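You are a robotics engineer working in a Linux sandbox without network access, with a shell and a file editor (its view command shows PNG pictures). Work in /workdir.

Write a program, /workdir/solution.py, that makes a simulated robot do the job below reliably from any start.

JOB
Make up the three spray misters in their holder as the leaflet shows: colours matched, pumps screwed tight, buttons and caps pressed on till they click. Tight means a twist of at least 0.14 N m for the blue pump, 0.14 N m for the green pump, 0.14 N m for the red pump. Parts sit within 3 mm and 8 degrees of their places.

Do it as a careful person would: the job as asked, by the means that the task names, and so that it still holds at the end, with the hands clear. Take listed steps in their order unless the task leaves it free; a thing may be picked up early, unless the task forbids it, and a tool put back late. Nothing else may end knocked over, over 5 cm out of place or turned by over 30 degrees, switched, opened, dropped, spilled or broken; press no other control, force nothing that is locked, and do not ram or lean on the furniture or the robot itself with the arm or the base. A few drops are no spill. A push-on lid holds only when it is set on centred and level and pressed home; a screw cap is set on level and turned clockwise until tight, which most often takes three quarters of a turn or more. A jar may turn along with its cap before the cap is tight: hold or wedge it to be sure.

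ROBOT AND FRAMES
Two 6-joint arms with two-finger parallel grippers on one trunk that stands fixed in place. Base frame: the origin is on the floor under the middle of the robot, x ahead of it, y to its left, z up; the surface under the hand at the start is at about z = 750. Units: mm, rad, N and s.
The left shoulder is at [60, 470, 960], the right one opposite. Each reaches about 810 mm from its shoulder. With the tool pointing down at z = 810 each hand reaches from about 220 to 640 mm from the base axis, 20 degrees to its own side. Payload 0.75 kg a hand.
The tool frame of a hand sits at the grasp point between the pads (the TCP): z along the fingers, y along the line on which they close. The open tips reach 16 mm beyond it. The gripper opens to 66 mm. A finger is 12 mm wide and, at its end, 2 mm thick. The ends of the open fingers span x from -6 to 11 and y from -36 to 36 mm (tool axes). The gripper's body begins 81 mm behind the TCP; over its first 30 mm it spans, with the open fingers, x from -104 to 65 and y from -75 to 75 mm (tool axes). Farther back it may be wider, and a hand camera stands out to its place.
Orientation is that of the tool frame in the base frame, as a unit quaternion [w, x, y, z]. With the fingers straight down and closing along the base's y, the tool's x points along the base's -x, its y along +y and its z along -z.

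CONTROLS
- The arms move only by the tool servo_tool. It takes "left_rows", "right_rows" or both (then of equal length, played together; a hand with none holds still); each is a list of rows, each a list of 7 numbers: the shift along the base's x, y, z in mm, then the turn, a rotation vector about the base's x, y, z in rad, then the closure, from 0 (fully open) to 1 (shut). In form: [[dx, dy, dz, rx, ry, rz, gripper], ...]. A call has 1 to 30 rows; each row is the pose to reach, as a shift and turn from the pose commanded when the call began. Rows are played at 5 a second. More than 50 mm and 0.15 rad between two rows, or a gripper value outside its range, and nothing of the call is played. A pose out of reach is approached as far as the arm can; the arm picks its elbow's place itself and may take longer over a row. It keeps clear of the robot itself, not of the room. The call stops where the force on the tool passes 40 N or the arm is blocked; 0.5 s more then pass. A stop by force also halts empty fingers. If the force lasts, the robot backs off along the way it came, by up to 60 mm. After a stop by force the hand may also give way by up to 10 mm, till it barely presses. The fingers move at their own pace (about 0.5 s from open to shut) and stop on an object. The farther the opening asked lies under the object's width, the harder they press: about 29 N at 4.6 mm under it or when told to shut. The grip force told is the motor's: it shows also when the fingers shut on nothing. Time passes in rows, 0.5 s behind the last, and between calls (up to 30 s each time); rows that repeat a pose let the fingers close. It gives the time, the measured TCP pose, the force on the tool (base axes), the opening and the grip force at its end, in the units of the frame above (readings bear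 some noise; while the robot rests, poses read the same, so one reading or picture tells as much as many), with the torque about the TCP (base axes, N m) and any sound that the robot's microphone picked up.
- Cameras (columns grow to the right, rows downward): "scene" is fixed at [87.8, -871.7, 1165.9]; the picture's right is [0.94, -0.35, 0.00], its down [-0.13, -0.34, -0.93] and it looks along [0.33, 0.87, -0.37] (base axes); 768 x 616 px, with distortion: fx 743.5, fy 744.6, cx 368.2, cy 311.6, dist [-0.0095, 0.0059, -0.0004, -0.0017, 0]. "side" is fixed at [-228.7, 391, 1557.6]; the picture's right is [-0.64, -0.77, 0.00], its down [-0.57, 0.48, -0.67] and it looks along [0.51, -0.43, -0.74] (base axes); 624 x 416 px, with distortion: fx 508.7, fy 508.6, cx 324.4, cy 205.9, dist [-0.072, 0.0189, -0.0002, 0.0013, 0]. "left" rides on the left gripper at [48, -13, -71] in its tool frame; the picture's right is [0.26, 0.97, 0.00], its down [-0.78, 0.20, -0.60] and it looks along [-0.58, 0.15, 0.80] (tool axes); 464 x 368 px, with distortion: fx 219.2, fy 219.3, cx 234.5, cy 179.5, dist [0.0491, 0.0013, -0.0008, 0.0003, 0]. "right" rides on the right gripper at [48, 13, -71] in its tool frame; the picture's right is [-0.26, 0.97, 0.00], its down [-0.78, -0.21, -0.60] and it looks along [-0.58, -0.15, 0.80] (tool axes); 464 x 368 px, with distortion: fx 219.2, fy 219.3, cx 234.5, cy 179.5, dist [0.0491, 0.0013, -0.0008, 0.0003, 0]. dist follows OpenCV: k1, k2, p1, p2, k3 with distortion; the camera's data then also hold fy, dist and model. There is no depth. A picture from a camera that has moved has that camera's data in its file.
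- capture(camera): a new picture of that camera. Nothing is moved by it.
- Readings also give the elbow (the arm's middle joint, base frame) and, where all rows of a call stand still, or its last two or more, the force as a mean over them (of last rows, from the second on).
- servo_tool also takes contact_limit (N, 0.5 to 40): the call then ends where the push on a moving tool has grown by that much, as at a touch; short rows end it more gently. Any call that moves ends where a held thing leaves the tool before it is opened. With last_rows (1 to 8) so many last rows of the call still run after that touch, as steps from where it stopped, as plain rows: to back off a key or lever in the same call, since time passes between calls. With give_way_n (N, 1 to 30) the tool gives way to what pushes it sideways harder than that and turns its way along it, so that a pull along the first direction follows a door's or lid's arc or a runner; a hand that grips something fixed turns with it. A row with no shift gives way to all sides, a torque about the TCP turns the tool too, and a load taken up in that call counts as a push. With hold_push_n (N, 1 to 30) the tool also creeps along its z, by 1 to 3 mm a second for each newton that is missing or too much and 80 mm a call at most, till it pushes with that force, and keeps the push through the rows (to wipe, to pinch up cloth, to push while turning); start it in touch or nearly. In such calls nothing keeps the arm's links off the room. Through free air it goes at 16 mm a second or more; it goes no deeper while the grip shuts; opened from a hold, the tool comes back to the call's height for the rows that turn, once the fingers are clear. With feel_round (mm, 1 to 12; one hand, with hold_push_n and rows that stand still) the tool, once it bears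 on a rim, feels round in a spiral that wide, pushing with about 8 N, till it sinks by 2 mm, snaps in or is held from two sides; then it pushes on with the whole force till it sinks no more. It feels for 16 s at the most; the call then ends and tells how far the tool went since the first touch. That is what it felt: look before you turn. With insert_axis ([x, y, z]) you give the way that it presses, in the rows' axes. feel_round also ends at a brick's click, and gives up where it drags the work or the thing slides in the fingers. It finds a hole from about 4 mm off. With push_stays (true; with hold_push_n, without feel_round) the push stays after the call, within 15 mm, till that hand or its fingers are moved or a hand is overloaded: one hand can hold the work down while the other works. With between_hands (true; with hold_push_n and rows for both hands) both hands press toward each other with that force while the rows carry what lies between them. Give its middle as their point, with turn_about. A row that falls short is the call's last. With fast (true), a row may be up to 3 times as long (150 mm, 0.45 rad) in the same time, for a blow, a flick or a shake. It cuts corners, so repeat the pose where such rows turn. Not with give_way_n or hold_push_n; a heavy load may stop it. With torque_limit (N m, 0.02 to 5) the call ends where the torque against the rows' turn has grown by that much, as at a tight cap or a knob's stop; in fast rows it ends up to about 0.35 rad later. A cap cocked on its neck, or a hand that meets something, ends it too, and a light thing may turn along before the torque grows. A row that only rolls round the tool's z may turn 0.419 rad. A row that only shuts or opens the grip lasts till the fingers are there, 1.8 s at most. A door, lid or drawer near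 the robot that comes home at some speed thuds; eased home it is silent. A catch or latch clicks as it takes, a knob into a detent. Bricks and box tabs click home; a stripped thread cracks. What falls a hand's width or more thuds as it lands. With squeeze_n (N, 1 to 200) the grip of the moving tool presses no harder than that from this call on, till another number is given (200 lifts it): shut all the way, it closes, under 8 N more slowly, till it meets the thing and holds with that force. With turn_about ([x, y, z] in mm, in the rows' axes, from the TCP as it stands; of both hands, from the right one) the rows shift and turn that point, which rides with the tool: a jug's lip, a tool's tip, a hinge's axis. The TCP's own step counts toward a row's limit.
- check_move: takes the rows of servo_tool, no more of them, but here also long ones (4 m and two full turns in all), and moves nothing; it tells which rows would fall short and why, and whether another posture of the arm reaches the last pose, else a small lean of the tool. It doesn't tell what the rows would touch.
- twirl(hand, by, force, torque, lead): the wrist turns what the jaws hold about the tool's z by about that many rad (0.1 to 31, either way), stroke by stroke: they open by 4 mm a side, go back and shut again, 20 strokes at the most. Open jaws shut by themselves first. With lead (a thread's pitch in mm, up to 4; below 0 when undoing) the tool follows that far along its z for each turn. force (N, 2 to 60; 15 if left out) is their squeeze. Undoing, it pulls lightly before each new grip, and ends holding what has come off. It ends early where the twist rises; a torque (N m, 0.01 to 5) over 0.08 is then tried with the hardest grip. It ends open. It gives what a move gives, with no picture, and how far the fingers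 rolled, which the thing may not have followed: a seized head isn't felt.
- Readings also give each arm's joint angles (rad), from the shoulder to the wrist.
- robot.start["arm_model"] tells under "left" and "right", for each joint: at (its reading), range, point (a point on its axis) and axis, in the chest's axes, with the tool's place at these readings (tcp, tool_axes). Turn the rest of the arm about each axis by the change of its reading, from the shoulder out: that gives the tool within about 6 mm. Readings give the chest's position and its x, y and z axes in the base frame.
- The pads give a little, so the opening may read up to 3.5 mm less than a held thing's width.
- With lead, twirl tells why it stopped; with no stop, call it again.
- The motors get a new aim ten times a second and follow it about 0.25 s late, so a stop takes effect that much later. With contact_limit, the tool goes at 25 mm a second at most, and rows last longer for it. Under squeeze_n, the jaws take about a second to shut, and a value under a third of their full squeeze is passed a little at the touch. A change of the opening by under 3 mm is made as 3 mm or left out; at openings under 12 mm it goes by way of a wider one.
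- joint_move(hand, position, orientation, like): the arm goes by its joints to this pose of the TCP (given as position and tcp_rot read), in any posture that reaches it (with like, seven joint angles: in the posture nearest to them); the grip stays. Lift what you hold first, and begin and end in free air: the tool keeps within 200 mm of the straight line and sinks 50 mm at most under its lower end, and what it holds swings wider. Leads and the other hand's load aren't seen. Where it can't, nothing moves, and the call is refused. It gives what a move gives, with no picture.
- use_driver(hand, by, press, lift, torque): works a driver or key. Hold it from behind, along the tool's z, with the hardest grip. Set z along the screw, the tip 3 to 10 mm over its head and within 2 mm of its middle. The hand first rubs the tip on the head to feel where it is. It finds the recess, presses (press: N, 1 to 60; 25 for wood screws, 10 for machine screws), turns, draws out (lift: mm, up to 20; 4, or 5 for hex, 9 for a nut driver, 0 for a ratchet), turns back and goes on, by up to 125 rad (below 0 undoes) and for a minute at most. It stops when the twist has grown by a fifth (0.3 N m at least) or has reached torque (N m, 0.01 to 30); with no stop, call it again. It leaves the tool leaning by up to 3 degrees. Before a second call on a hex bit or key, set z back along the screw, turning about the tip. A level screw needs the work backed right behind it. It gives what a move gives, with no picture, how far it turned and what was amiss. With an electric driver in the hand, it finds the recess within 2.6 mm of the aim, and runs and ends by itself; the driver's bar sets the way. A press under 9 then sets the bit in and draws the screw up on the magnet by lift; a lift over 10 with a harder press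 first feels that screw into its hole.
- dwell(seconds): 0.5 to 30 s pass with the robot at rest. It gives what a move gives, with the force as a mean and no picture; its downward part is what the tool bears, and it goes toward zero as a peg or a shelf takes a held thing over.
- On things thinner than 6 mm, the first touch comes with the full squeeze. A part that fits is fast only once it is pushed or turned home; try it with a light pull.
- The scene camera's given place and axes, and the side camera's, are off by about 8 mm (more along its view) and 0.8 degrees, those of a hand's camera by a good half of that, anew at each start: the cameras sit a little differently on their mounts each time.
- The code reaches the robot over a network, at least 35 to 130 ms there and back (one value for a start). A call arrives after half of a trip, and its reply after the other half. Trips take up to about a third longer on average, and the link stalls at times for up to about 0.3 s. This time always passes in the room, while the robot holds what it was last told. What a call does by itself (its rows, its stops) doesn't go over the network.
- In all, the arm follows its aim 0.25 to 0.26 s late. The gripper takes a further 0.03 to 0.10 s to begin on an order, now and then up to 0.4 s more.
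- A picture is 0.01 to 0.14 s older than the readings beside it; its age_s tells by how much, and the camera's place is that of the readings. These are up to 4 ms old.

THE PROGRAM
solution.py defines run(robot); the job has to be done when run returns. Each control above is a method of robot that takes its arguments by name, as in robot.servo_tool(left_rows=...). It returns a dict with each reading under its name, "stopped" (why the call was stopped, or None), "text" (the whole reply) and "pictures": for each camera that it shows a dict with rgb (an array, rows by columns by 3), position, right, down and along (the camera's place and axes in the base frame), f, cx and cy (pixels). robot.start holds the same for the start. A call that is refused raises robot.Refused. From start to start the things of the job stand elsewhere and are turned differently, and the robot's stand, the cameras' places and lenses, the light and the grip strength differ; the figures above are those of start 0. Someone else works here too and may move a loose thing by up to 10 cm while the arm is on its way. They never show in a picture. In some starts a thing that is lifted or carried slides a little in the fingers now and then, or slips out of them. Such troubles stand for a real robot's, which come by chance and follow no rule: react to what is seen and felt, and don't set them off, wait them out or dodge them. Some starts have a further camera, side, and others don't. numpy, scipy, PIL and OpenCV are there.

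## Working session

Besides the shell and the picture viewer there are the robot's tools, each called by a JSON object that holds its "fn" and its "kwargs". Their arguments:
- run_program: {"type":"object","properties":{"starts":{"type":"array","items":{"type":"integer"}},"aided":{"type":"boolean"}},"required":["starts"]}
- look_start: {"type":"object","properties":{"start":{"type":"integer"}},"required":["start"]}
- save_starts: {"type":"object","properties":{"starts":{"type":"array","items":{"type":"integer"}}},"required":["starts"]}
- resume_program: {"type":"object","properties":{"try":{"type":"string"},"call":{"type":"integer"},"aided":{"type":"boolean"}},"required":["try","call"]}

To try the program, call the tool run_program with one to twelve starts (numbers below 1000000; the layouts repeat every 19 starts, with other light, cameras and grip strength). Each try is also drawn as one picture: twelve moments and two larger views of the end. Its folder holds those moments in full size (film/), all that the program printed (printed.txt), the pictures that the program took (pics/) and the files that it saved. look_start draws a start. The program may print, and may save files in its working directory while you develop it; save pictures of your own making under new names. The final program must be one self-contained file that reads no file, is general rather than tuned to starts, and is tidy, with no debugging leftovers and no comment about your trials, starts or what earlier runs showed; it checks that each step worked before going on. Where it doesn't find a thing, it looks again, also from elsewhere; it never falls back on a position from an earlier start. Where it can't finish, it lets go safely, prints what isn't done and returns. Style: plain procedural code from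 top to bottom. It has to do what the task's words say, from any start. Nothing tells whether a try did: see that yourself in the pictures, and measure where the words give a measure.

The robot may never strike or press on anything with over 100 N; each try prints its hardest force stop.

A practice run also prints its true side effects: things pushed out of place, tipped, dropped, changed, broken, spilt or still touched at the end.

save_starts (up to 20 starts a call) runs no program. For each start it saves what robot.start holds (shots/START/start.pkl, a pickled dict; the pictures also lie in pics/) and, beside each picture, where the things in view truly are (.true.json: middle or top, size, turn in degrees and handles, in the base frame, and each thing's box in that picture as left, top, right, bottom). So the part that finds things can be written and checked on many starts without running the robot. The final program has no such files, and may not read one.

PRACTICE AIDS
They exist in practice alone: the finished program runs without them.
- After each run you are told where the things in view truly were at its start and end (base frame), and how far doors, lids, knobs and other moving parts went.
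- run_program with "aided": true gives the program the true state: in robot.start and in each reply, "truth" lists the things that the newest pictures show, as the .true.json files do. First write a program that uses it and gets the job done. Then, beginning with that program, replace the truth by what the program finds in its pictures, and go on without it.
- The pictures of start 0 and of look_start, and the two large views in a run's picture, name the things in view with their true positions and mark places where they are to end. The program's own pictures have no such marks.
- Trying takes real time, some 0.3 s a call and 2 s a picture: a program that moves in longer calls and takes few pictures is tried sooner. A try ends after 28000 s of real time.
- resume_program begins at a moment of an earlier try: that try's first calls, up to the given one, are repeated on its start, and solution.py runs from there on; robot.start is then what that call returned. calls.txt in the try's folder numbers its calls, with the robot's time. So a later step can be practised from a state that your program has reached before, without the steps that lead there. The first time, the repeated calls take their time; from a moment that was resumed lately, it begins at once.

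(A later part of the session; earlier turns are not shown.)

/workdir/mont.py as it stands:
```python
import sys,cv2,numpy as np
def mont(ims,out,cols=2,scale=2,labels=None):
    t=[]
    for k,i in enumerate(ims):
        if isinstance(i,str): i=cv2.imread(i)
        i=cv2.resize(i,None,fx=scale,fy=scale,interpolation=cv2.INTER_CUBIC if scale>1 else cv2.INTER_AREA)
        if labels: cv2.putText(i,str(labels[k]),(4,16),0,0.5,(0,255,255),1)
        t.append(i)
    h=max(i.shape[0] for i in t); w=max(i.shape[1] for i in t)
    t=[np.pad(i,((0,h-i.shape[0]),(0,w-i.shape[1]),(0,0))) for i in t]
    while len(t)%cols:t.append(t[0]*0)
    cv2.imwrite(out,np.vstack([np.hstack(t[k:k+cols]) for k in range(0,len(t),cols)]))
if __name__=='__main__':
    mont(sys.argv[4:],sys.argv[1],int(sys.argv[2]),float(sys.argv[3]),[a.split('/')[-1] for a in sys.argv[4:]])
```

View /workdir/v/a.png

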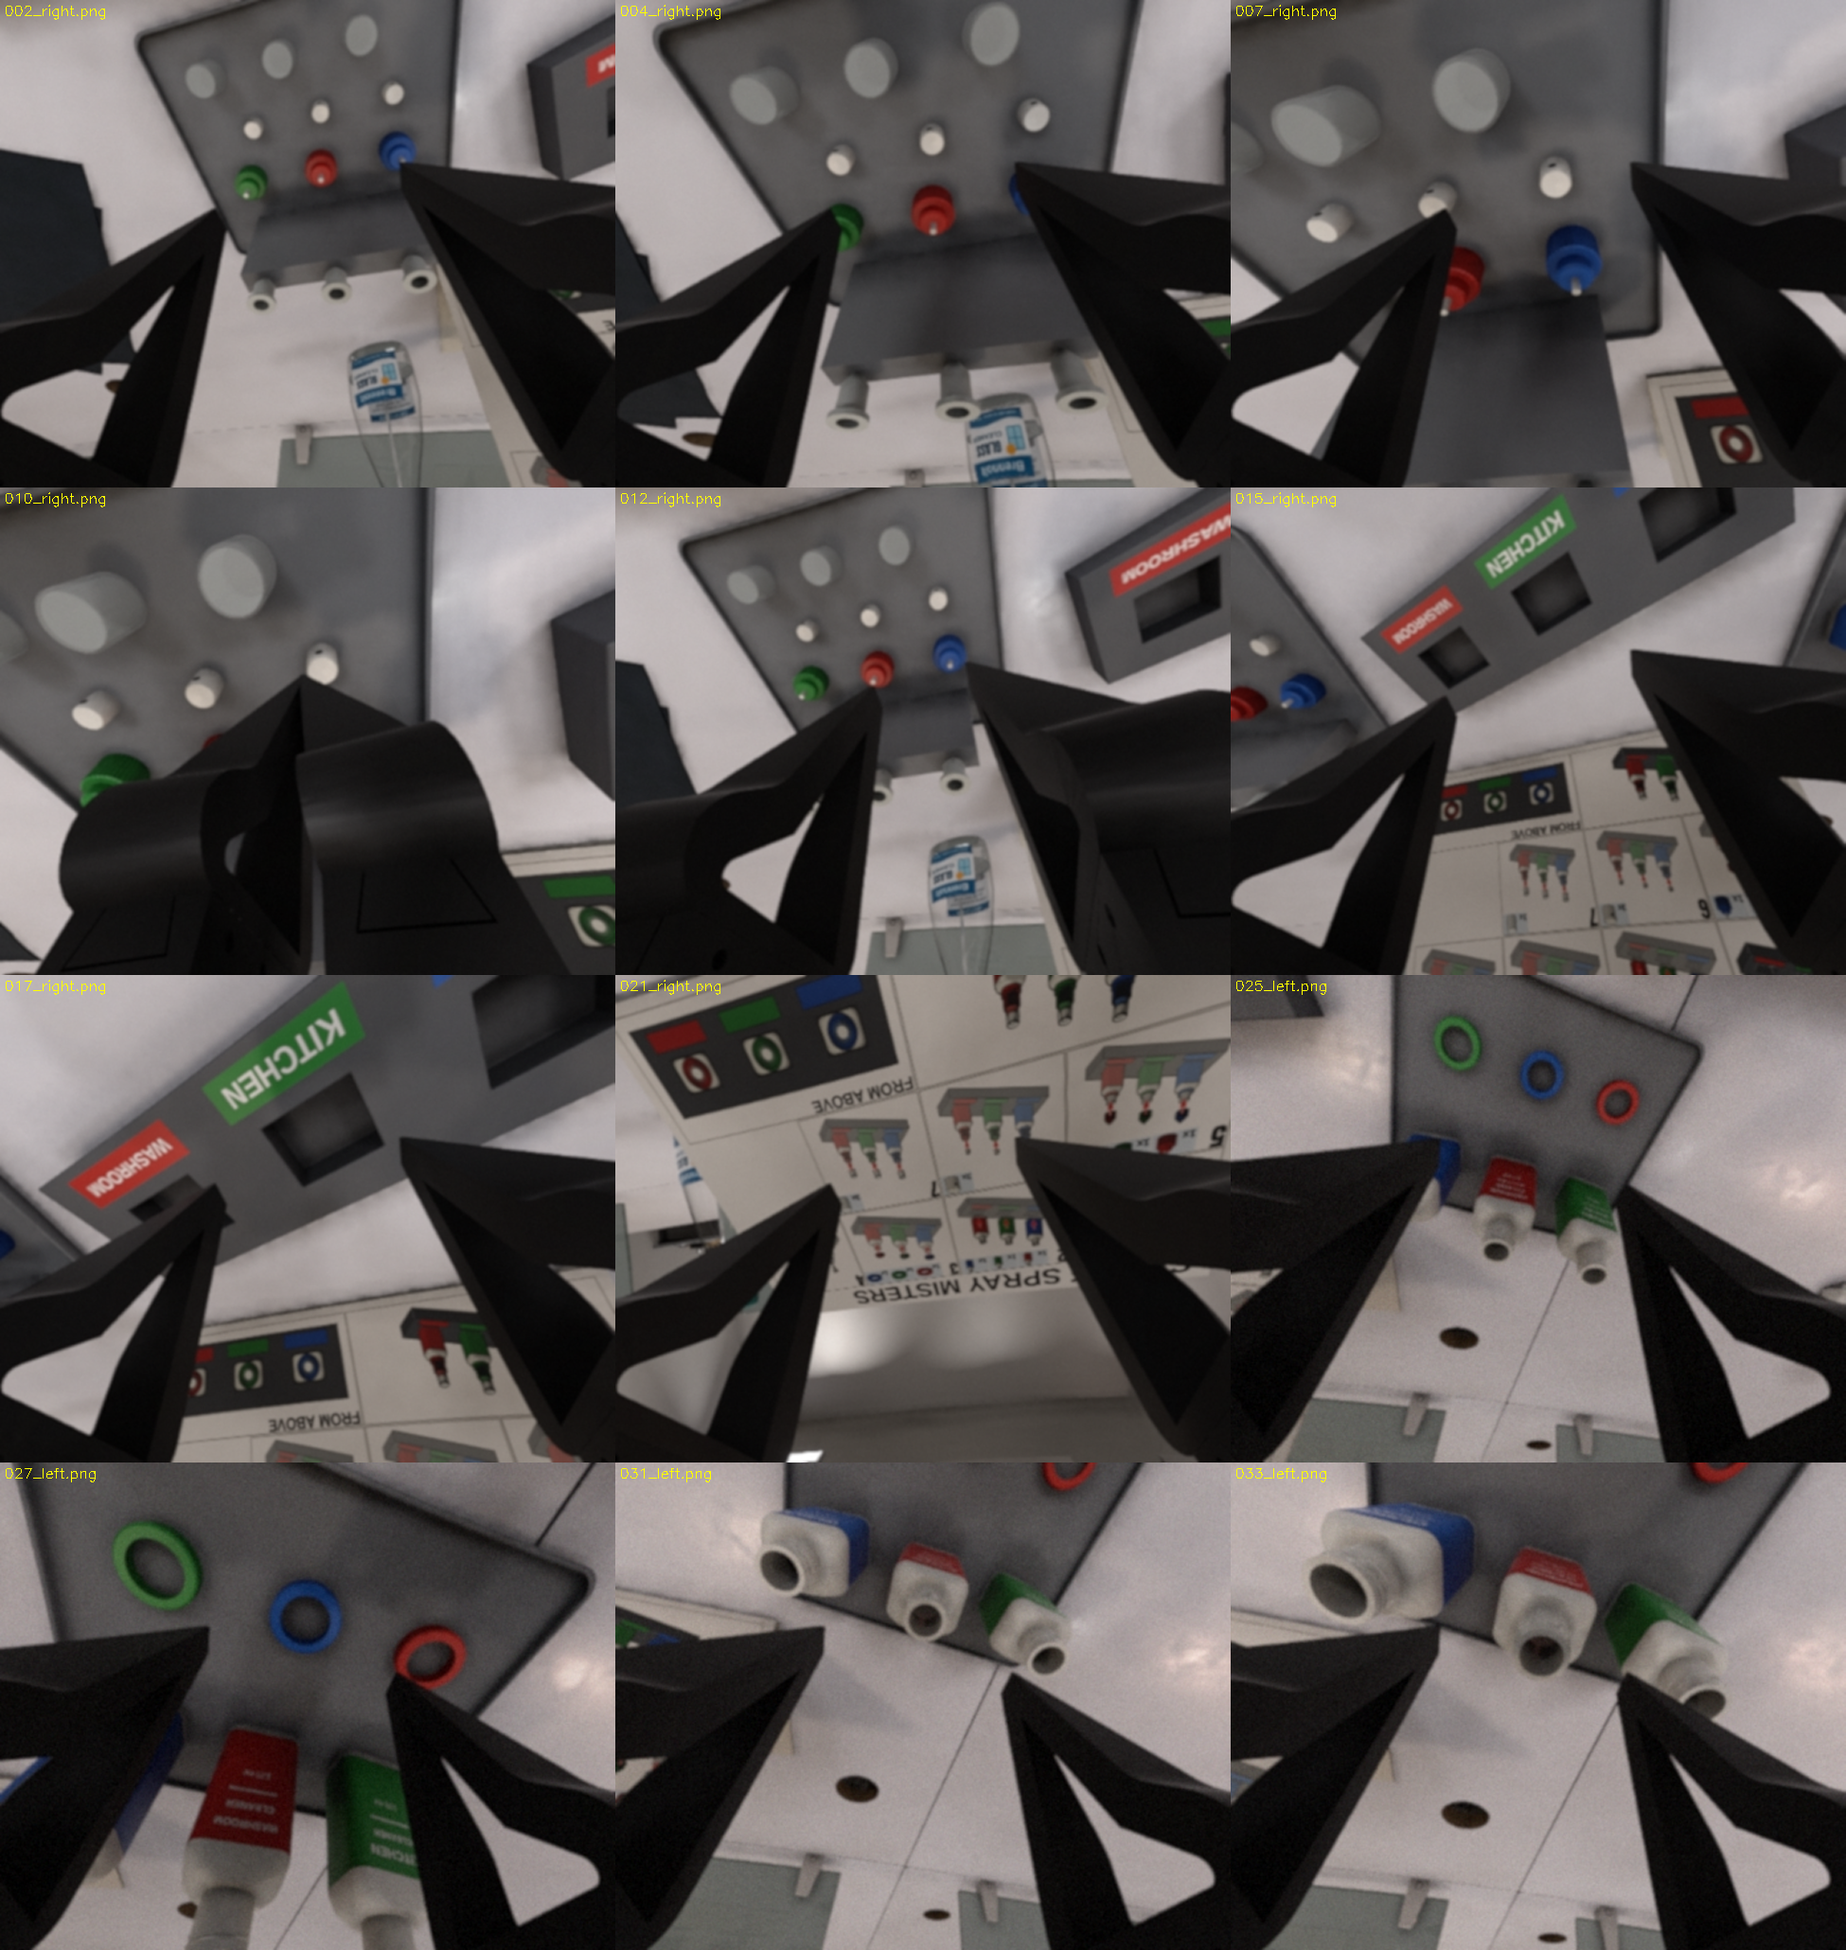

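```bash
cd /workdir; python3 -c "
import cv2,numpy as np
from mont import mont
g=lambda i:cv2.imread(f'shots/{i}/pics/000_scene.png')
a=g(14)[290:600,70:380]; b=g(16)[340:616,160:470]
mont([np.clip(a*1.2,0,255).astype('uint8'),np.clip(b*1.2,0,255).astype('uint8')],'v/a.png',2,3)
mont([np.clip(g(14)[30:380,0:320]*1.3,0,255).astype('uint8'),np.clip(g(1)[100:450,0:330]*1.8,0,255).astype('uint8')],'v/b.png',2,3)
"
```

```text
(no output)
```

View /workdir/v/a.png

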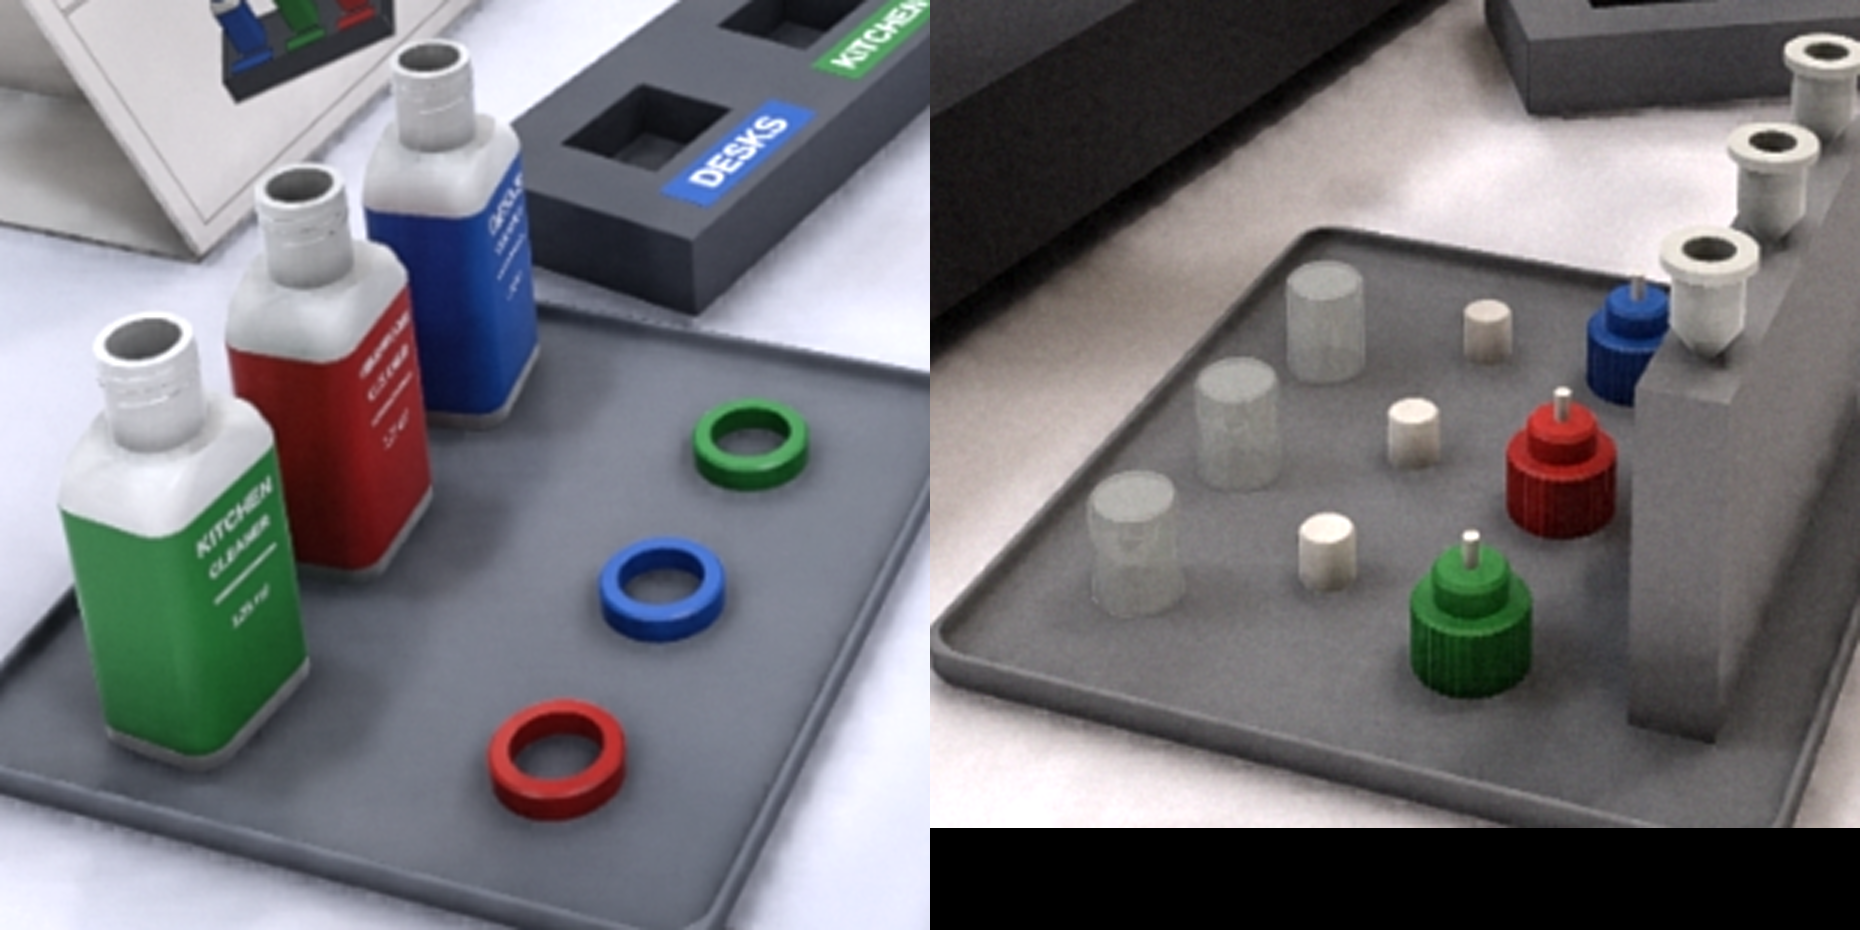

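View /workdir/v/b.png

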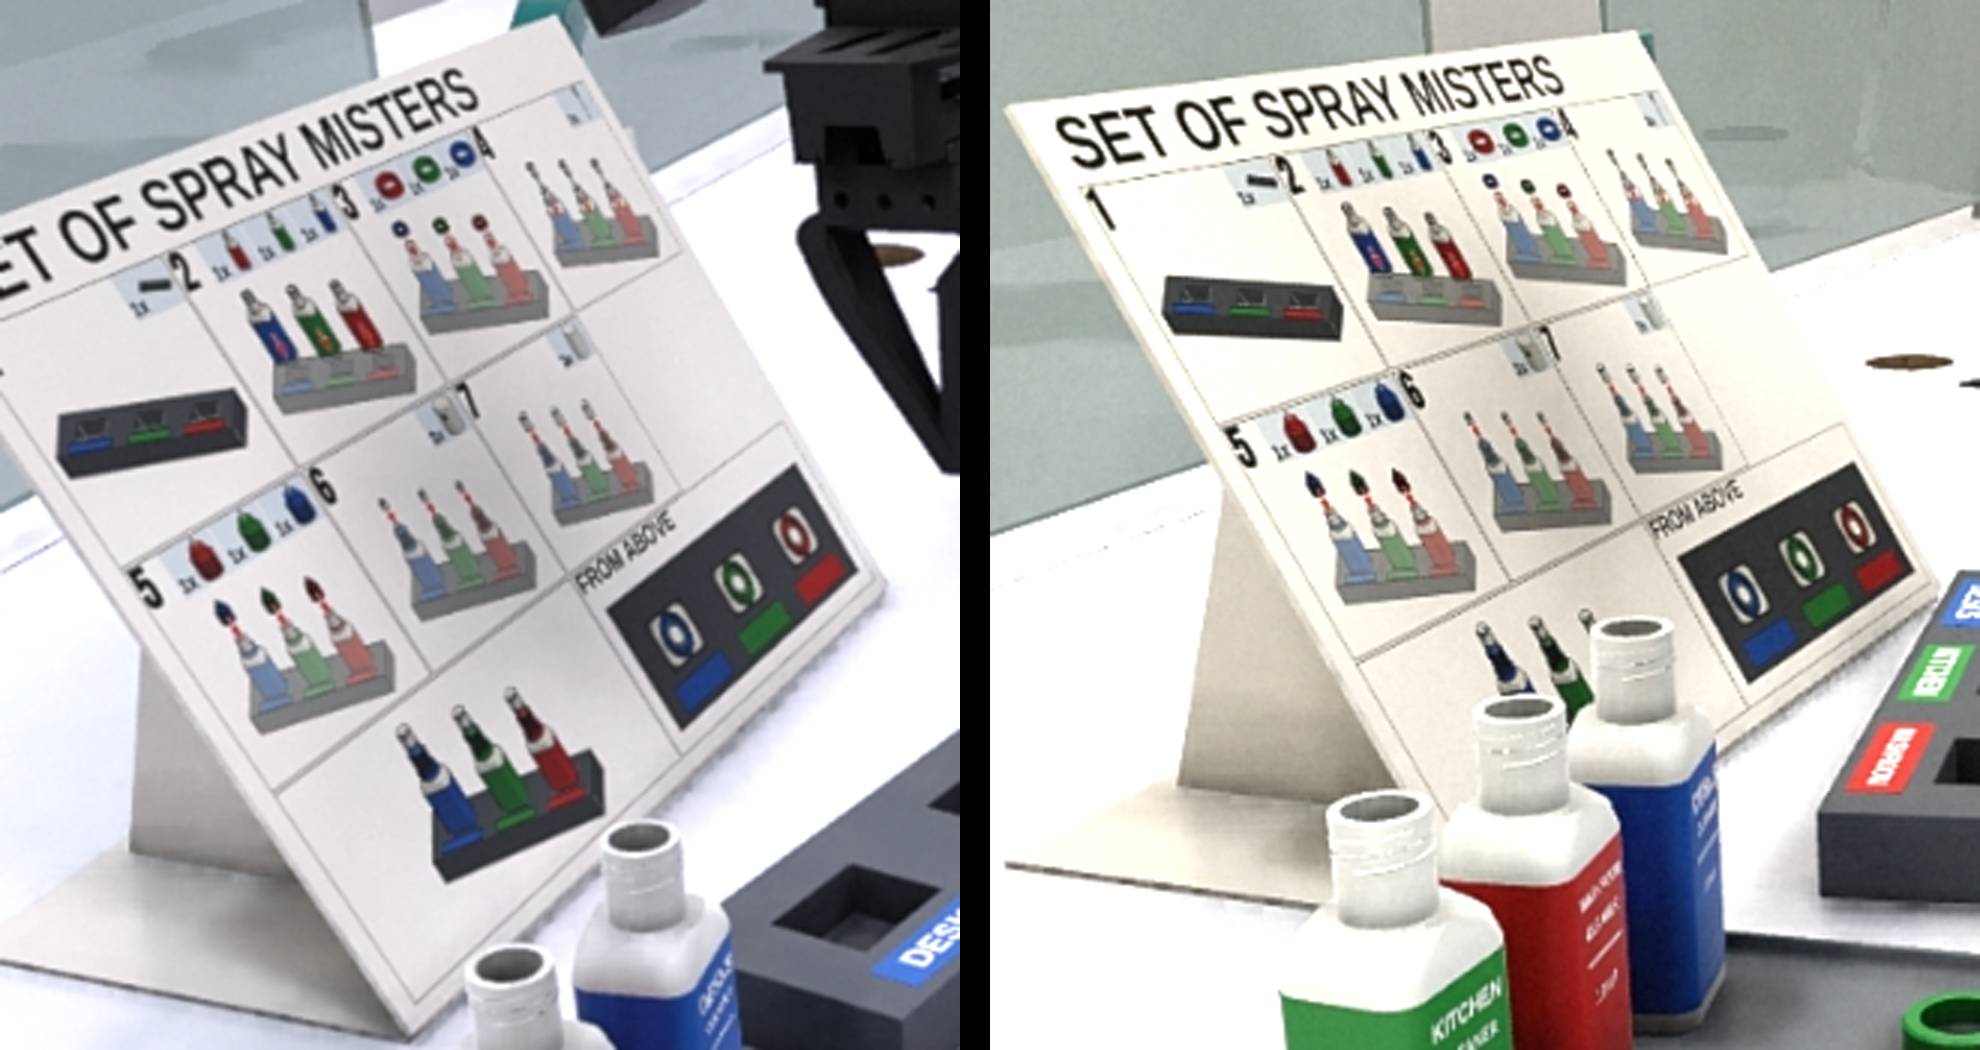

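```bash
cd /workdir; cat > solution.py <<'E'
import numpy as np, pickle, time
from scipy.spatial.transform import Rotation as Rot
def run(robot):
    log=[]
    st=robot.start
    rng=np.random.default_rng(1)
    def R(q): return Rot.from_quat([q[1],q[2],q[3],q[0]])
    cmd={h:[np.array(st[h+'_position'],float),R(st[h+'_tcp_rot'])] for h in ('left','right')}
    def go(h,p,r,g=0,hold=1):
        p0,r0=cmd[h]; d=np.array(p)-p0; w=(r*r0.inv()).as_rotvec()
        n=int(max(np.linalg.norm(d)/30,np.linalg.norm(w)/0.1))+1
        rows=[list(d*k/n)+list(w*k/n)+[g] for k in range(1,n+1)]
        rows+=[rows[-1]]*hold
        o=robot.servo_tool(**{h+'_rows':rows})
        cmd[h]=[np.array(p,float),r]
        log.append(('go',h,np.array(p,float),r.as_matrix(),o))
        return o
    D=Rot.from_quat([0,1,0,0])
    def Z(a): return Rot.from_euler('z',a,degrees=True)*D
    h='right'
    p=np.array([334,-25,950.])
    go(h,p,D)
    for k in range(3): go(h,p,D,hold=4)
    for ax in range(3):
        for s in [2]*10+[-2]*14+[2]*4:
            p=p.copy(); p[ax]+=s; go(h,p,D,hold=0)
    for k in range(40):
        go(h,p+rng.normal(size=3)*[20,20,20],Rot.from_rotvec(rng.normal(size=3)*0.08)*D)
    for k in range(30):
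        go(h,np.array([350,-250,980])+rng.uniform(-1,1,size=3)*[70,200,40],Rot.from_rotvec(rng.normal(size=3)*[0.08,0.08,0.4])*D)
    log.append(('start',st))
    pickle.dump(log,open('log.pkl','wb'))
E
cat > kin.py <<'E'
import numpy as np
from scipy.spatial.transform import Rotation as Rot
J6=[0,1,3,4,5,6]
def qR(q): return Rot.from_quat([q[1],q[2],q[3],q[0]]).as_matrix()
def rv(w): return Rot.from_rotvec(w).as_matrix()
def lg(R): return Rot.from_matrix(R).as_rotvec()
def arm(st,h):
    m=st['arm_model'][h]
    ax=np.array(m['axis'])[J6]; ax/=np.linalg.norm(ax,axis=1)[:,None]
    R=Rot.from_matrix(np.array(m['tool_axes']).T).as_matrix()
    return dict(at=np.array(m['at'])[J6],ax=ax,pt=np.array(m['point'])[J6]+[0,0,960],p=np.array(m['tcp'])+[0,0,960],R=R)
def fk(a,q):
    R=np.eye(3);t=np.zeros(3);A=[];P=[]
    for i in range(6):
        A.append(R@a['ax'][i]);P.append(R@a['pt'][i]+t)
        Ri=rv(a['ax'][i]*(q[i]-a['at'][i]))
        t=t+R@(a['pt'][i]-Ri@a['pt'][i]);R=R@Ri
    p=R@a['p']+t;A=np.array(A);P=np.array(P)
    J=np.vstack([np.cross(A,p-P).T,A.T])
    return p,R@a['R'],J
def ik(a,p,R,q):
    q=np.array(q,float)
    for i in range(30):
        p0,R0,J=fk(a,q); e=np.r_[p-p0,lg(R@R0.T)]
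        d=np.linalg.solve(J,e); q+=d*min(1,0.3/max(1e-9,abs(d).max()))
        if abs(d).max()<1e-7:break
    return q
E
```

```text
(no output)
```

{"fn": "run_program", "kwargs": {"starts": [0]}}

```text
start 0: the program ran to its end; ended at 187 s after 158 calls; force stops 0; side effects: none; picture: runs/003_start0/film.png
truly, at the start (base frame, mm): bottle holder middle [334.0, -25.0, 767.0], turned -71.0 degrees; blue bottle middle [417.0, 226.0, 814.0], turned -85.0 degrees; blue neck ring middle [322.0, 308.0, 758.0], turned -93.0 degrees; dip tube middle [437.0, -297.0, 818.0], turned -89.0 degrees; green bottle middle [426.0, 378.0, 814.0], turned -99.0 degrees; green neck ring middle [318.0, 238.0, 758.0], turned -93.0 degrees; dip tube middle [439.0, -357.0, 818.0], turned -89.0 degrees; red bottle middle [422.0, 302.0, 814.0], turned -90.0 degrees; red neck ring middle [326.0, 378.0, 758.0], turned -93.0 degrees; dip tube middle [440.0, -417.0, 818.0], turned -89.0 degrees; blue pump middle [382.0, -289.0, 772.0], turned -89.0 degrees; spray button middle [334.0, -290.0, 761.0], turned -89.0 degrees; dust cap middle [290.0, -313.0, 769.0], turned -89.0 degrees; green pump middle [385.0, -428.0, 772.0], turned -89.0 degrees; spray button middle [335.0, -350.0, 761.0], turned -89.0 degrees; dust cap middle [292.0, -373.0, 769.0], turned -89.0 degrees
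truly, at the end (base frame, mm): bottle holder middle [334.0, -25.0, 767.0], turned -71.0 degrees; blue bottle middle [417.0, 226.0, 814.0], turned -85.0 degrees; blue neck ring middle [322.0, 308.0, 758.0], turned -93.0 degrees; dip tube middle [437.0, -297.0, 818.0], turned -89.0 degrees; green bottle middle [426.0, 378.0, 814.0], turned -99.0 degrees; green neck ring middle [318.0, 238.0, 758.0], turned -93.0 degrees; dip tube middle [439.0, -357.0, 818.0], turned -89.0 degrees; red bottle middle [422.0, 302.0, 814.0], turned -90.0 degrees; red neck ring middle [326.0, 378.0, 758.0], turned -93.0 degrees; dip tube middle [440.0, -417.0, 818.0], turned -89.0 degrees; blue pump middle [382.0, -289.0, 772.0], turned -89.0 degrees; spray button middle [334.0, -290.0, 761.0], turned -89.0 degrees; dust cap middle [290.0, -313.0, 769.0], turned -89.0 degrees; green pump middle [385.0, -428.0, 772.0], turned -89.0 degrees; spray button middle [335.0, -350.0, 761.0], turned -89.0 degrees; dust cap middle [292.0, -373.0, 769.0], turned -89.0 degrees
```

```bash
cd /workdir; cat > an1.py <<'E'
import pickle,sys
from kin import *
np.set_printoptions(precision=1,suppress=True,linewidth=200)
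L=pickle.load(open(sys.argv[1],'rb')); st=L[-1][1]; a=arm(st,'right')
print(a['at'])
X=[];Y=[]
for i,(_,h,p,R,o) in enumerate(L[:-1]):
    q=np.array(o[h+'_joint angles'])[J6]
    pf,Rf,J=fk(a,q)
    qm=ik(a,np.array(o[h+'_position']),qR(o[h+'_tcp_rot']),q)
    qc=ik(a,p,R,q)
    Jm=J.copy();Jm[:3]/=1000
    tau=Jm.T@np.r_[o[h+'_ft_force'],o[h+'_ft_torque']]
    X.append(qc-q);Y.append(tau)
    if i<62 or 88<i<105 or i>145:print(i,p,np.array(o[h+'_position'])-p,'fk',pf-o[h+'_position'],'dq',(qc-q)*1000,'tau',np.round(tau*10,1))
X=np.array(X);Y=np.array(Y)
for j in range(6):print(np.polyfit(X[:,j],Y[:,j],1),np.corrcoef(X[:,j],Y[:,j])[0,1])
E
python3 an1.py runs/003_start0/log.pkl
```

```text
[0.9 0.2 1.3 0.  1.7 0.9]
0 [334. -25. 950.] [-3.  -5.9  0.6] fk [ 0.4 -0.1 -0.1] dq [  0.8  23.3 -39.    2.7   9.9   4. ] tau [-1.1  8.1 19.7 -0.2 14.5 -0.2]
1 [334. -25. 950.] [-2.9 -5.7  0.7] fk [ 0.3 -0.3 -0.2] dq [  0.8  23.3 -39.    2.7   9.9   4. ] tau [-0.6  4.  17.  -0.1 14.3 -0.1]
2 [334. -25. 950.] [-2.8 -5.5  0.7] fk [0.  0.2 0.1] dq [ -0.2  23.3 -38.    2.7  10.9   4. ] tau [-0.8  5.  13.4  0.4 10.2  0.1]
3 [334. -25. 950.] [-2.7 -5.5  0.6] fk [-0.1  0.2 -0.4] dq [ -0.2  22.3 -38.    2.7  10.9   4. ] tau [-1.4  2.7 13.2 -0.4 11.4 -0.3]
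4 [336. -25. 950.] [-3.4 -3.4 -0.2] fk [-0.   0.3  0.7] dq [ -3.5  20.  -33.2   2.7  13.4   0.8] tau [ 0.7  6.2 19.5  0.3 13.9  0. ]
5 [338. -25. 950.] [-3.2 -2.5  0.3] fk [-0.2 -0.2 -0.6] dq [ -3.7  15.8 -28.6   2.7  10.   -2.5] tau [ 1.6  7.5 20.8  0.9 14.7  0.4]
6 [340. -25. 950.] [-2.6 -2.9 -0.3] fk [ 0.  -0.3 -0.5] dq [ -1.9  15.7 -30.1   2.7  11.6  -0.7] tau [ 4.5  8.6 20.7  2.3 14.   0.3]
7 [342. -25. 950.] [-3.6 -2.7 -0.2] fk [-0.6  0.1 -0.6] dq [ -5.1  16.6 -31.8   2.7  11.4  -1.9] tau [ 3.5  5.7 19.8  1.7 14.6 -0.3]
8 [344. -25. 950.] [-3.3 -2.2 -0.4] fk [0.  0.3 0.3] dq [ -4.3  16.6 -29.6   2.7  14.2  -2.1] tau [-0.5  6.2 19.6  0.  14.3 -0.1]
9 [346. -25. 950.] [-3.4 -1.8  0.4] fk [-0.4  0.3  0.4] dq [ -5.5  16.6 -26.5   2.7  11.   -3.3] tau [ 0.7  5.1 18.4  0.5 13.9 -0.1]
10 [348. -25. 950.] [-3.5 -0.5 -0.8] fk [0.3 0.1 0.2] dq [ -5.7   8.8 -17.6   2.7   8.   -2.4] tau [-0.6  8.6 22.3  0.4 16.   0.3]
11 [350. -25. 950.] [-3.9 -0.1 -0.4] fk [ 0.1 -0.1 -0.5] dq [ -6.9   9.  -18.8   2.7   8.   -4.6] tau [ 6.   7.8 19.   2.7 13.6  0.1]
12 [352. -25. 950.] [-3.4 -1.7 -0.8] fk [-0.2  0.  -0.6] dq [ -5.   13.3 -28.2   2.7  12.1  -3.7] tau [ 3.8 10.6 22.8  1.6 15.7 -0.2]
13 [354. -25. 950.] [-4.4 -1.  -0.2] fk [-0.5  0.4 -0. ] dq [ -8.2  14.7 -26.7   2.7  11.3  -4.9] tau [ 1.8  7.1 19.4  0.6 14.3  0. ]
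14 [352. -25. 950.] [-1.9 -0.9 -0.3] fk [-0.1 -0.3 -0.4] dq [ -3.    7.3 -15.2   2.7   5.1  -1.7] tau [ -1.1  -9.3 -10.3   0.   -4.6   0.5]
15 [350. -25. 950.] [-0.8 -2.2 -3.5] fk [ 0.  -0.1 -0.5] dq [  0.1   2.  -16.8   2.7   6.    1.4] tau [ -0.6 -12.6 -17.8  -0.2  -9.5  -0.1]
16 [348. -25. 950.] [ 0.4 -2.7 -5.7] fk [ 0.4 -0.2 -0.4] dq [  3.3  -3.2 -14.6   2.7   6.    4.6] tau [ -3.8   1.1 -11.6  -1.4 -11.2  -0.3]
17 [346. -25. 950.] [ 0.8 -2.  -7.5] fk [-0.4  0.1 -0.1] dq [  1.5  -8.4 -10.5   2.7   5.    3.7] tau [  0.9  -1.  -14.    0.7 -12.1  -0.1]
18 [344. -25. 950.] [  0.2  -2.6 -11.9] fk [ 0.3 -0.1 -0.4] dq [  2.7 -13.4 -17.6   2.7  10.2   3.9] tau [ -6.6  -7.9 -24.1  -2.5 -18.    0.2]
19 [342. -25. 950.] [  0.1  -1.9 -13.1] fk [-0.1  0.   0.4] dq [  0.9 -16.4 -13.8   2.7   8.4   3.1] tau [ -7.9  -4.2 -22.4  -2.7 -18.3  -0. ]
20 [340. -25. 950.] [  0.3  -2.8 -14.2] fk [-0.1  0.1  0.5] dq [  2.1 -16.3 -17.1   2.7   9.6   4.3] tau [ -4.   -3.1 -21.9  -1.7 -18.5  -0.5]
21 [338. -25. 950.] [ -0.1  -2.1 -13.2] fk [ 0.1 -0.2 -0.6] dq [  1.3 -19.2 -12.6   2.7   6.    2.5] tau [ -6.5  -2.7 -26.1  -2.  -22.7  -0.2]
22 [336. -25. 950.] [  0.6  -2.6 -13.9] fk [ 0.6 -0.  -0.4] dq [  3.5 -21.  -11.2   2.7   6.4   3.8] tau [  1.3  -0.2 -22.4   0.8 -19.7   0.1]
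23 [334. -25. 950.] [  0.4  -2.2 -13. ] fk [-0.6  0.2 -0.3] dq [  0.8 -18.7 -12.    2.7   5.9   4. ] tau [ -2.9  -4.2 -25.   -0.9 -20.5  -0. ]
24 [332. -25. 950.] [  1.1  -2.9 -13.5] fk [ 0.3  0.1 -0.1] dq [  4.  -19.4 -11.9   2.7   6.4   3.3] tau [ -0.2  -5.5 -24.5   0.5 -18.8   0.1]
25 [330. -25. 950.] [  0.6  -2.5 -12.7] fk [ 0.1  0.3 -0.4] dq [  2.3 -19.  -10.8   2.7   6.    3.6] tau [ -1.3  -6.2 -25.6  -0.1 -19.8   0.1]
26 [328. -25. 950.] [  0.4  -2.8 -12.2] fk [-0.1 -0.3 -0.5] dq [  2.6 -16.5 -13.9   2.7   4.6   2.9] tau [ -0.6  -3.6 -23.9  -0.1 -19.2   0.1]
27 [326. -25. 950.] [  0.5  -2.3 -13.1] fk [-0.2 -0.2  0.4] dq [  1.9 -17.  -13.2   2.7   6.3   3.2] tau [ -3.    0.4 -21.8  -1.  -19.4  -0. ]
28 [328. -25. 950.] [ -1.6  -2.3 -13. ] fk [-0.4 -0.   0.3] dq [ -2.4 -12.5 -20.9   3.7   9.6  -0.1] tau [-2.2 15.6  5.5 -0.3 -3.6 -0. ]
29 [330. -25. 950.] [ -3.5  -1.7 -11.5] fk [-0.   0.1 -0. ] dq [ -5.7  -8.  -24.8   3.7  13.   -3.4] tau [-0.  11.5  8.9  0.3  1.4  0.2]
30 [332. -25. 950.] [-4.7 -0.7 -8.6] fk [ 0.3 -0.   0. ] dq [ -8.   -3.4 -22.9   3.7  11.4  -6.7] tau [ 0.9  9.7 10.7  0.5  4.   0.1]
31 [334. -25. 950.] [-4.1 -0.5 -5.7] fk [ 0.2 -0.   0.4] dq [ -7.2   1.3 -20.    3.7   9.9  -7. ] tau [ 4.9 12.9 16.4  2.3  7.5  0. ]
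32 [334. -23. 950.] [-3.2 -1.5 -2.2] fk [-0.1 -0.1 -0.1] dq [ -5.2   9.  -23.4   3.7   9.6  -5. ] tau [ 1.5 12.1 21.2  0.7 12.5  0.4]
33 [334. -21. 950.] [-2.4 -2.1 -0.6] fk [-0.1 -0.2 -0.2] dq [ -3.2  12.8 -25.1   3.7  10.5  -3. ] tau [ 1.8  4.4 18.2  1.  14.  -0.1]
34 [334. -19. 950.] [-2.  -3.5 -0.6] fk [0.1 0.2 0.3] dq [ -1.3  17.7 -32.    3.7  14.5  -1. ] tau [ 0.3  7.1 20.6  0.9 14.9  0. ]
35 [334. -17. 950.] [-0.9 -3.6  0. ] fk [0.1 0.2 0.4] dq [  0.7  16.7 -28.1   3.7  12.6   1. ] tau [-1.4 11.3 24.  -0.3 16.1 -0.2]
36 [334. -15. 950.] [-1.3 -3.1 -1.1] fk [ 0.3 -0.7 -0.7] dq [  0.7  13.9 -30.6   3.7  12.9   1.9] tau [ 2.8  7.1 20.4  1.2 15.  -0.3]
37 [334. -13. 950.] [-0.5 -3.3 -0.8] fk [-0.2  0.1  0.1] dq [  0.6  14.2 -27.3   3.7  12.3   3.9] tau [-1.8  6.9 19.9 -0.3 14.7 -0.4]
38 [334. -11. 950.] [-0.8 -3.4 -0.3] fk [ 0.5 -0.1 -0.6] dq [  1.5  13.7 -27.4   3.7  11.9   1.8] tau [-4.4  5.5 20.3 -1.5 16.1  0.1]
39 [334.  -9. 950.] [ 0.1 -3.2 -1.2] fk [-0.2  0.1 -0.3] dq [  1.4  12.3 -26.8   3.7  13.7   3.7] tau [-1.6  5.7 22.2 -0.4 18.1 -0.2]
40 [334.  -7. 950.] [ 0.8 -3.1 -1.2] fk [ 0.2 -0.2 -0.4] dq [  3.3  10.1 -23.5   3.7  11.6   5.6] tau [ 0.4  5.2 19.2  0.5 15.7  0. ]
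41 [334.  -5. 950.] [ 1.3 -4.3 -0.7] fk [ 0.2 -0.2 -0. ] dq [  5.2  14.  -27.7   3.7  11.8   7.5] tau [ 0.6 12.4 23.   0.4 15.5 -0.2]
42 [334.  -7. 950.] [ 0.9 -2.7 -1.9] fk [0.5 0.1 0.9] dq [  3.3   5.1 -12.5   3.7   4.6   5.6] tau [  1.4 -10.  -11.8   0.2  -5.3  -0.2]
43 [334.  -9. 950.] [ 0.3 -1.5 -5.2] fk [ 0.4 -0.2  0.3] dq [ 1.4 -3.7 -9.8  3.7  4.7  3.7] tau [ -1.2  -4.4 -13.7   0.1 -10.5   0.2]
44 [334. -11. 950.] [ -0.8  -1.1 -10. ] fk [ 0.6 -0.1  0.6] dq [ -0.5 -12.3  -9.4   3.7   4.9   1.8] tau [ -0.6  -4.2 -19.    0.2 -15.8   0.4]
45 [334. -13. 950.] [ -1.6  -0.8 -14.7] fk [ 0.3 -0.2 -0.1] dq [ -2.4 -20.8 -12.3   3.7   7.3  -0.1] tau [ -2.    0.9 -21.3  -0.  -20.9   0.2]
46 [334. -15. 950.] [ -2.5  -0.5 -14.5] fk [ 0.2 -0.3  0.1] dq [ -4.3 -20.1 -12.6   3.7   5.9  -2.1] tau [  4.2  -6.9 -26.6   1.9 -21.3   0.1]
47 [334. -17. 950.] [ -2.6  -0.5 -15.3] fk [ 0.4 -0.2  0.4] dq [ -4.3 -20.3 -14.1   3.7   8.6  -4. ] tau [ -0.   -4.  -24.2  -0.  -20.3   0.4]
48 [334. -19. 950.] [ -2.5  -0.8 -14. ] fk [-0.2  0.2  0.6] dq [ -5.3 -15.3 -18.    3.7  11.5  -2. ] tau [  1.2  -4.6 -25.7   0.4 -21.2  -0.1]
49 [334. -21. 950.] [ -1.4  -0.9 -13.3] fk [-0.2  0.1  0.1] dq [ -3.2 -18.2 -12.1   3.7   7.5  -1. ] tau [  4.6  -3.3 -23.6   2.2 -20.2   0.4]
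50 [334. -23. 950.] [ -1.1  -0.9 -13.5] fk [-0.1 -0.2 -0.3] dq [ -2.2 -21.   -9.4   3.7   4.6  -1. ] tau [  1.2  -0.9 -21.4   0.6 -18.7  -0.2]
51 [334. -25. 950.] [ -2.1  -0.5 -12.6] fk [ 0.  -0.  -0.1] dq [ -4.2 -19.7  -8.    3.7   2.9  -3. ] tau [ -1.5  -5.5 -25.   -0.8 -19.8  -0.2]
52 [334. -27. 950.] [ -3.2  -0.5 -12.3] fk [ 0.3  0.6 -0.3] dq [ -6.2 -19.3  -8.8   3.7   4.2  -5. ] tau [  1.2  -4.3 -24.7   0.5 -19.8  -0. ]
53 [334. -29. 950.] [ -2.3   0.  -12.3] fk [-0.4  0.5  0.7] dq [ -6.3 -20.7  -2.8   3.7  -0.3  -4. ] tau [ -3.7  -0.6 -22.9  -1.3 -20.    0.4]
54 [334. -31. 950.] [ -2.    0.  -12.7] fk [-0.2  0.2  0.6] dq [ -5.3 -21.1  -4.    3.7   1.3  -4.1] tau [  3.2   2.4 -22.    1.4 -20.6   0.1]
55 [334. -33. 950.] [ -1.6  -0.2 -11.7] fk [-0.5  0.7  0.2] dq [ -5.4 -21.4  -1.5   3.7   0.   -2.1] tau [ -2.   -2.6 -22.5  -0.3 -18.1   0.2]
56 [334. -31. 950.] [ -1.5  -2.1 -11.6] fk [ 0.2 -0.2 -0.4] dq [ -1.3 -14.1 -16.    3.7   6.3  -0.1] tau [-2.5  2.  -8.3 -0.5 -8.4  0.3]
57 [334. -29. 950.] [ -1.4  -3.8 -11.3] fk [ 0.3 -0.1  0.4] dq [  0.7  -5.7 -26.8   3.7  11.7   2. ] tau [-0.7  8.7  8.9  0.1  2.9  0.4]
58 [334. -27. 950.] [-0.1 -3.8 -7. ] fk [ 0.2 -0.2  0.2] dq [  2.8   1.7 -25.8   3.7  12.2   4. ] tau [ 4.4  9.7 13.3  1.8  6.3 -0.2]
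59 [334. -25. 950.] [ 0.6 -4.3 -3.4] fk [-0.5  0.3  0.2] dq [  2.8   9.3 -27.    3.7  12.9   6. ] tau [-2.7  7.5 16.2 -0.8 10.  -0.1]
60 [334. -25. 952.] [ 0.3 -3.5 -2.2] fk [-0.8  0.5 -0. ] dq [  0.8   8.8 -22.7   3.7  10.1   4. ] tau [-3.1  3.  16.2 -0.9 12.6  0.3]
61 [334. -25. 954.] [ 0.1 -3.2 -2.7] fk [-0.6  0.2 -0. ] dq [  0.8   8.3 -23.5   3.7  11.4   4. ] tau [ 2.7  4.9 16.5  0.6 11.8 -0.2]
89 [323.3 -13.4 957.3] [ -0.3  -1.6 -12.4] fk [ 0.4 -0.3 -0.3] dq [  0.3 -20.2  -6.8   5.    0.3  -0.9] tau [ -0.3  -2.2 -24.6  -0.4 -21.5   0.2]
90 [319.3 -28.3 940.4] [ -3.   -1.5 -11.1] fk [-0.4 -0.1 -0.1] dq [ -7.6 -14.8 -11.8   9.1   1.    0.4] tau [  3.8  -3.7 -23.5   1.1 -17.4  -0.4]
91 [318.4 -30.1 950.2] [-2.7 -3.2 -0.4] fk [-0.5 -0.1  0.4] dq [ -4.9  20.3 -34.9   7.6  15.5  -3.7] tau [-0.3  8.  17.4 -0.9 11.   0. ]
92 [279.8 -62.8 946.5] [-2.2 -2.5 -9. ] fk [-0.   0.  -0.3] dq [ -2.7  -9.5 -17.1   2.4   7.6   0.4] tau [ -1.3   1.8 -18.2   0.  -14.2   0.1]
93 [376.4 -47.2 942.4] [-2.4 -5.3 -2.2] fk [0.3 0.1 0.2] dq [  1.9  20.2 -41.2   3.2  21.   -6. ] tau [-0.7  8.6 21.4 -2.1 14.3  0.2]
94 [323.7 -58.  953.3] [-1.4 -1.5 -9.9] fk [-0.  -0.  -0.2] dq [ -0.4  -9.9 -18.   -1.   13.2   2.5] tau [ -1.6   3.9 -15.7  -1.2 -14.9  -0.3]
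95 [332.6 -43.9 948. ] [-4.3 -2.3 -0.8] fk [-0.2  0.  -0.4] dq [ -5.9  21.2 -39.9   2.2  24.8  -7. ] tau [ 4.2  4.2 18.1  1.5 12.5  0.2]
96 [345.9  -7.2 956.4] [-1.8 -2.3 -1. ] fk [ 0.4 -0.5 -0.7] dq [ -0.7  27.  -56.4   3.7  29.8  -2.1] tau [ 0.1 14.1 23.4 -0.3 18.4  0. ]
97 [351.6 -46.4 968.3] [ -3.   -2.7 -11.6] fk [-0.2  0.1  0. ] dq [ -3.   -5.  -29.9   1.5  13.8  -6.6] tau [ -0.5  -2.  -23.9  -0.4 -19.4  -0.1]
98 [335.1 -19.5 930.4] [-2.2 -4.1 -0.1] fk [-0.2  0.3 -0.2] dq [ -3.2  21.4 -39.8   7.7  17.4   4.6] tau [ 3.  11.6 22.6  1.1 15.4 -0. ]
99 [338.7  -9.8 917. ] [-0.9 -2.6  1.2] fk [0.3 0.1 0.1] dq [ -1.6  12.2 -17.3   8.3   5.1  -7.9] tau [ 1.7 -2.4  5.3  0.1  7.2  0. ]
100 [317.8 -10.  955.1] [ -1.1   0.3 -10.9] fk [ 0.1  0.1 -0.3] dq [ -3.6 -19.8  -2.5   4.5   2.9  -3.6] tau [ -1.5   0.6 -20.4  -0.5 -17.9  -0. ]
101 [331.8 -33.9 965.5] [ -1.8   0.5 -12.2] fk [ 0.5 -0.1 -0.1] dq [ -3.2 -20.1  -6.7   1.9   6.   -1.1] tau [  2.6  -0.4 -20.9   0.4 -17.1  -0. ]
102 [351.7 -11.4 937.2] [-3.7 -3.9 -2.1] fk [-0.   0.2 -0.3] dq [ -4.6  28.1 -58.7   7.1  31.9  -2.8] tau [-2.3 10.5 22.7 -1.6 16.2  0.1]
103 [351.5 -19.9 948.1] [-2.5 -2.5 -1.7] fk [-0.1  0.2  0.2] dq [ -4.7  19.2 -39.6   8.6  20.6   0.4] tau [-1.   8.5 18.1 -1.2 13.5 -0.2]
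104 [331.2 -24.3 921.5] [ -1.8  -2.2 -12.6] fk [0.  0.4 0.2] dq [ -1.7 -19.6  -7.3   1.4   1.7  -7.3] tau [ -1.8  -1.1 -23.2  -0.6 -18.4   0.2]
146 [ 322.5 -380.2  978.8] [-1.  -0.1  2.5] fk [0.1 0.2 0.1] dq [  9.9   0.    9.8 -17.4 -18.   14.5] tau [  1.9  -1.1 -12.9   1.7  -6.9   0.4]
147 [ 285.2 -116.8  944.1] [-5.3 -2.7  2.1] fk [-0.2  0.3  0.4] dq [ -9.7  18.  -16.5   3.6  -1.4  -9.1] tau [-3.   2.6 13.  -0.9  6.8  0.2]
148 [ 373.  -385.8  975.4] [-3.3 -1.5 -3.3] fk [ 0.2 -0.1  0. ] dq [  8.4  -2.2  -8.6 -10.8  -4.2  13.4] tau [ 1.   9.8  2.2  1.  -5.4 -0.1]
149 [ 374.6 -368.4  968.3] [-3.1 -0.8  1.8] fk [-0.  -0.3 -0.3] dq [ 11.6   5.5  -2.1 -18.8 -13.9  13.2] tau [ 1.8  1.3 12.5  0.1  6.1 -0.1]
150 [ 415.2 -173.5 1006.6] [-3.3 -0.7  2.2] fk [ 0.2  0.1 -0. ] dq [  0.6  11.6  -9.8 -10.    0.   10.2] tau [-6.9  2.  16.3 -1.4 10.9  0. ]
151 [ 417.1 -371.   978.2] [ 1.3 -1.9 -3.3] fk [ 0.4 -0.5  0.3] dq [ 10.3 -10.1   2.6  -5.5   0.6   8. ] tau [ -4.5  -1.6 -18.3  -2.3 -13.    0.1]
152 [ 294.1 -259.4  991.2] [ 4.  -3.  -1.8] fk [0.4 0.  0.1] dq [18.8 -9.5  4.7 -4.  -1.6 17.9] tau [ -1.7   2.1 -11.1  -0.4  -9.4   0.4]
153 [ 322.  -124.4  977.3] [-2.3 -2.1 -1.8] fk [-0.2  0.3 -0.2] dq [ -1.8  10.3 -22.1  -0.8  14.7   1.1] tau [ 1.7  6.1 19.1  1.9 10.8  0.1]
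154 [ 414.6 -191.5  962.3] [-1.6 -2.8 -0.3] fk [-0.1  0.1  0.3] dq [ -2.5  12.1 -18.9  10.6   8.7  -2.5] tau [-3.8  7.2 19.2 -2.3 10.4 -0. ]
155 [ 355.8 -289.5  968.1] [-1.4  0.6 -2.7] fk [-0.  -0.1 -0.3] dq [ 0.3 -7.7 -0.8 -7.1 -3.3  3.6] tau [  2.9   0.7 -15.2   1.5 -10.    0.2]
156 [ 285.4 -413.3  956.8] [-2.8 -0.3  1.8] fk [-0.1  0.3 -0.2] dq [-2.7 13.5 -6.5 -2.  -3.8  8.6] tau [  2.3  -1.  -14.1   0.9  -7.3  -0.2]
157 [ 286.9 -177.4  975.2] [-3.5 -2.6  1.6] fk [ 0.  -0.5 -0.1] dq [  1.7  14.6 -12.4  -7.8  -4.3  -2.6] tau [-0.7  2.4 12.6 -1.1  7.9 -0. ]
[-12.  -0.] -0.18260196774001525
[18.6  0.2] 0.4143422964529162
[-91.6  -1.7] -0.6773281390335014
[-1.3  0. ] -0.05704774481668737
[82.  -0.7] 0.5018668551141323
[-0.8  0. ] -0.18836915262215145
```

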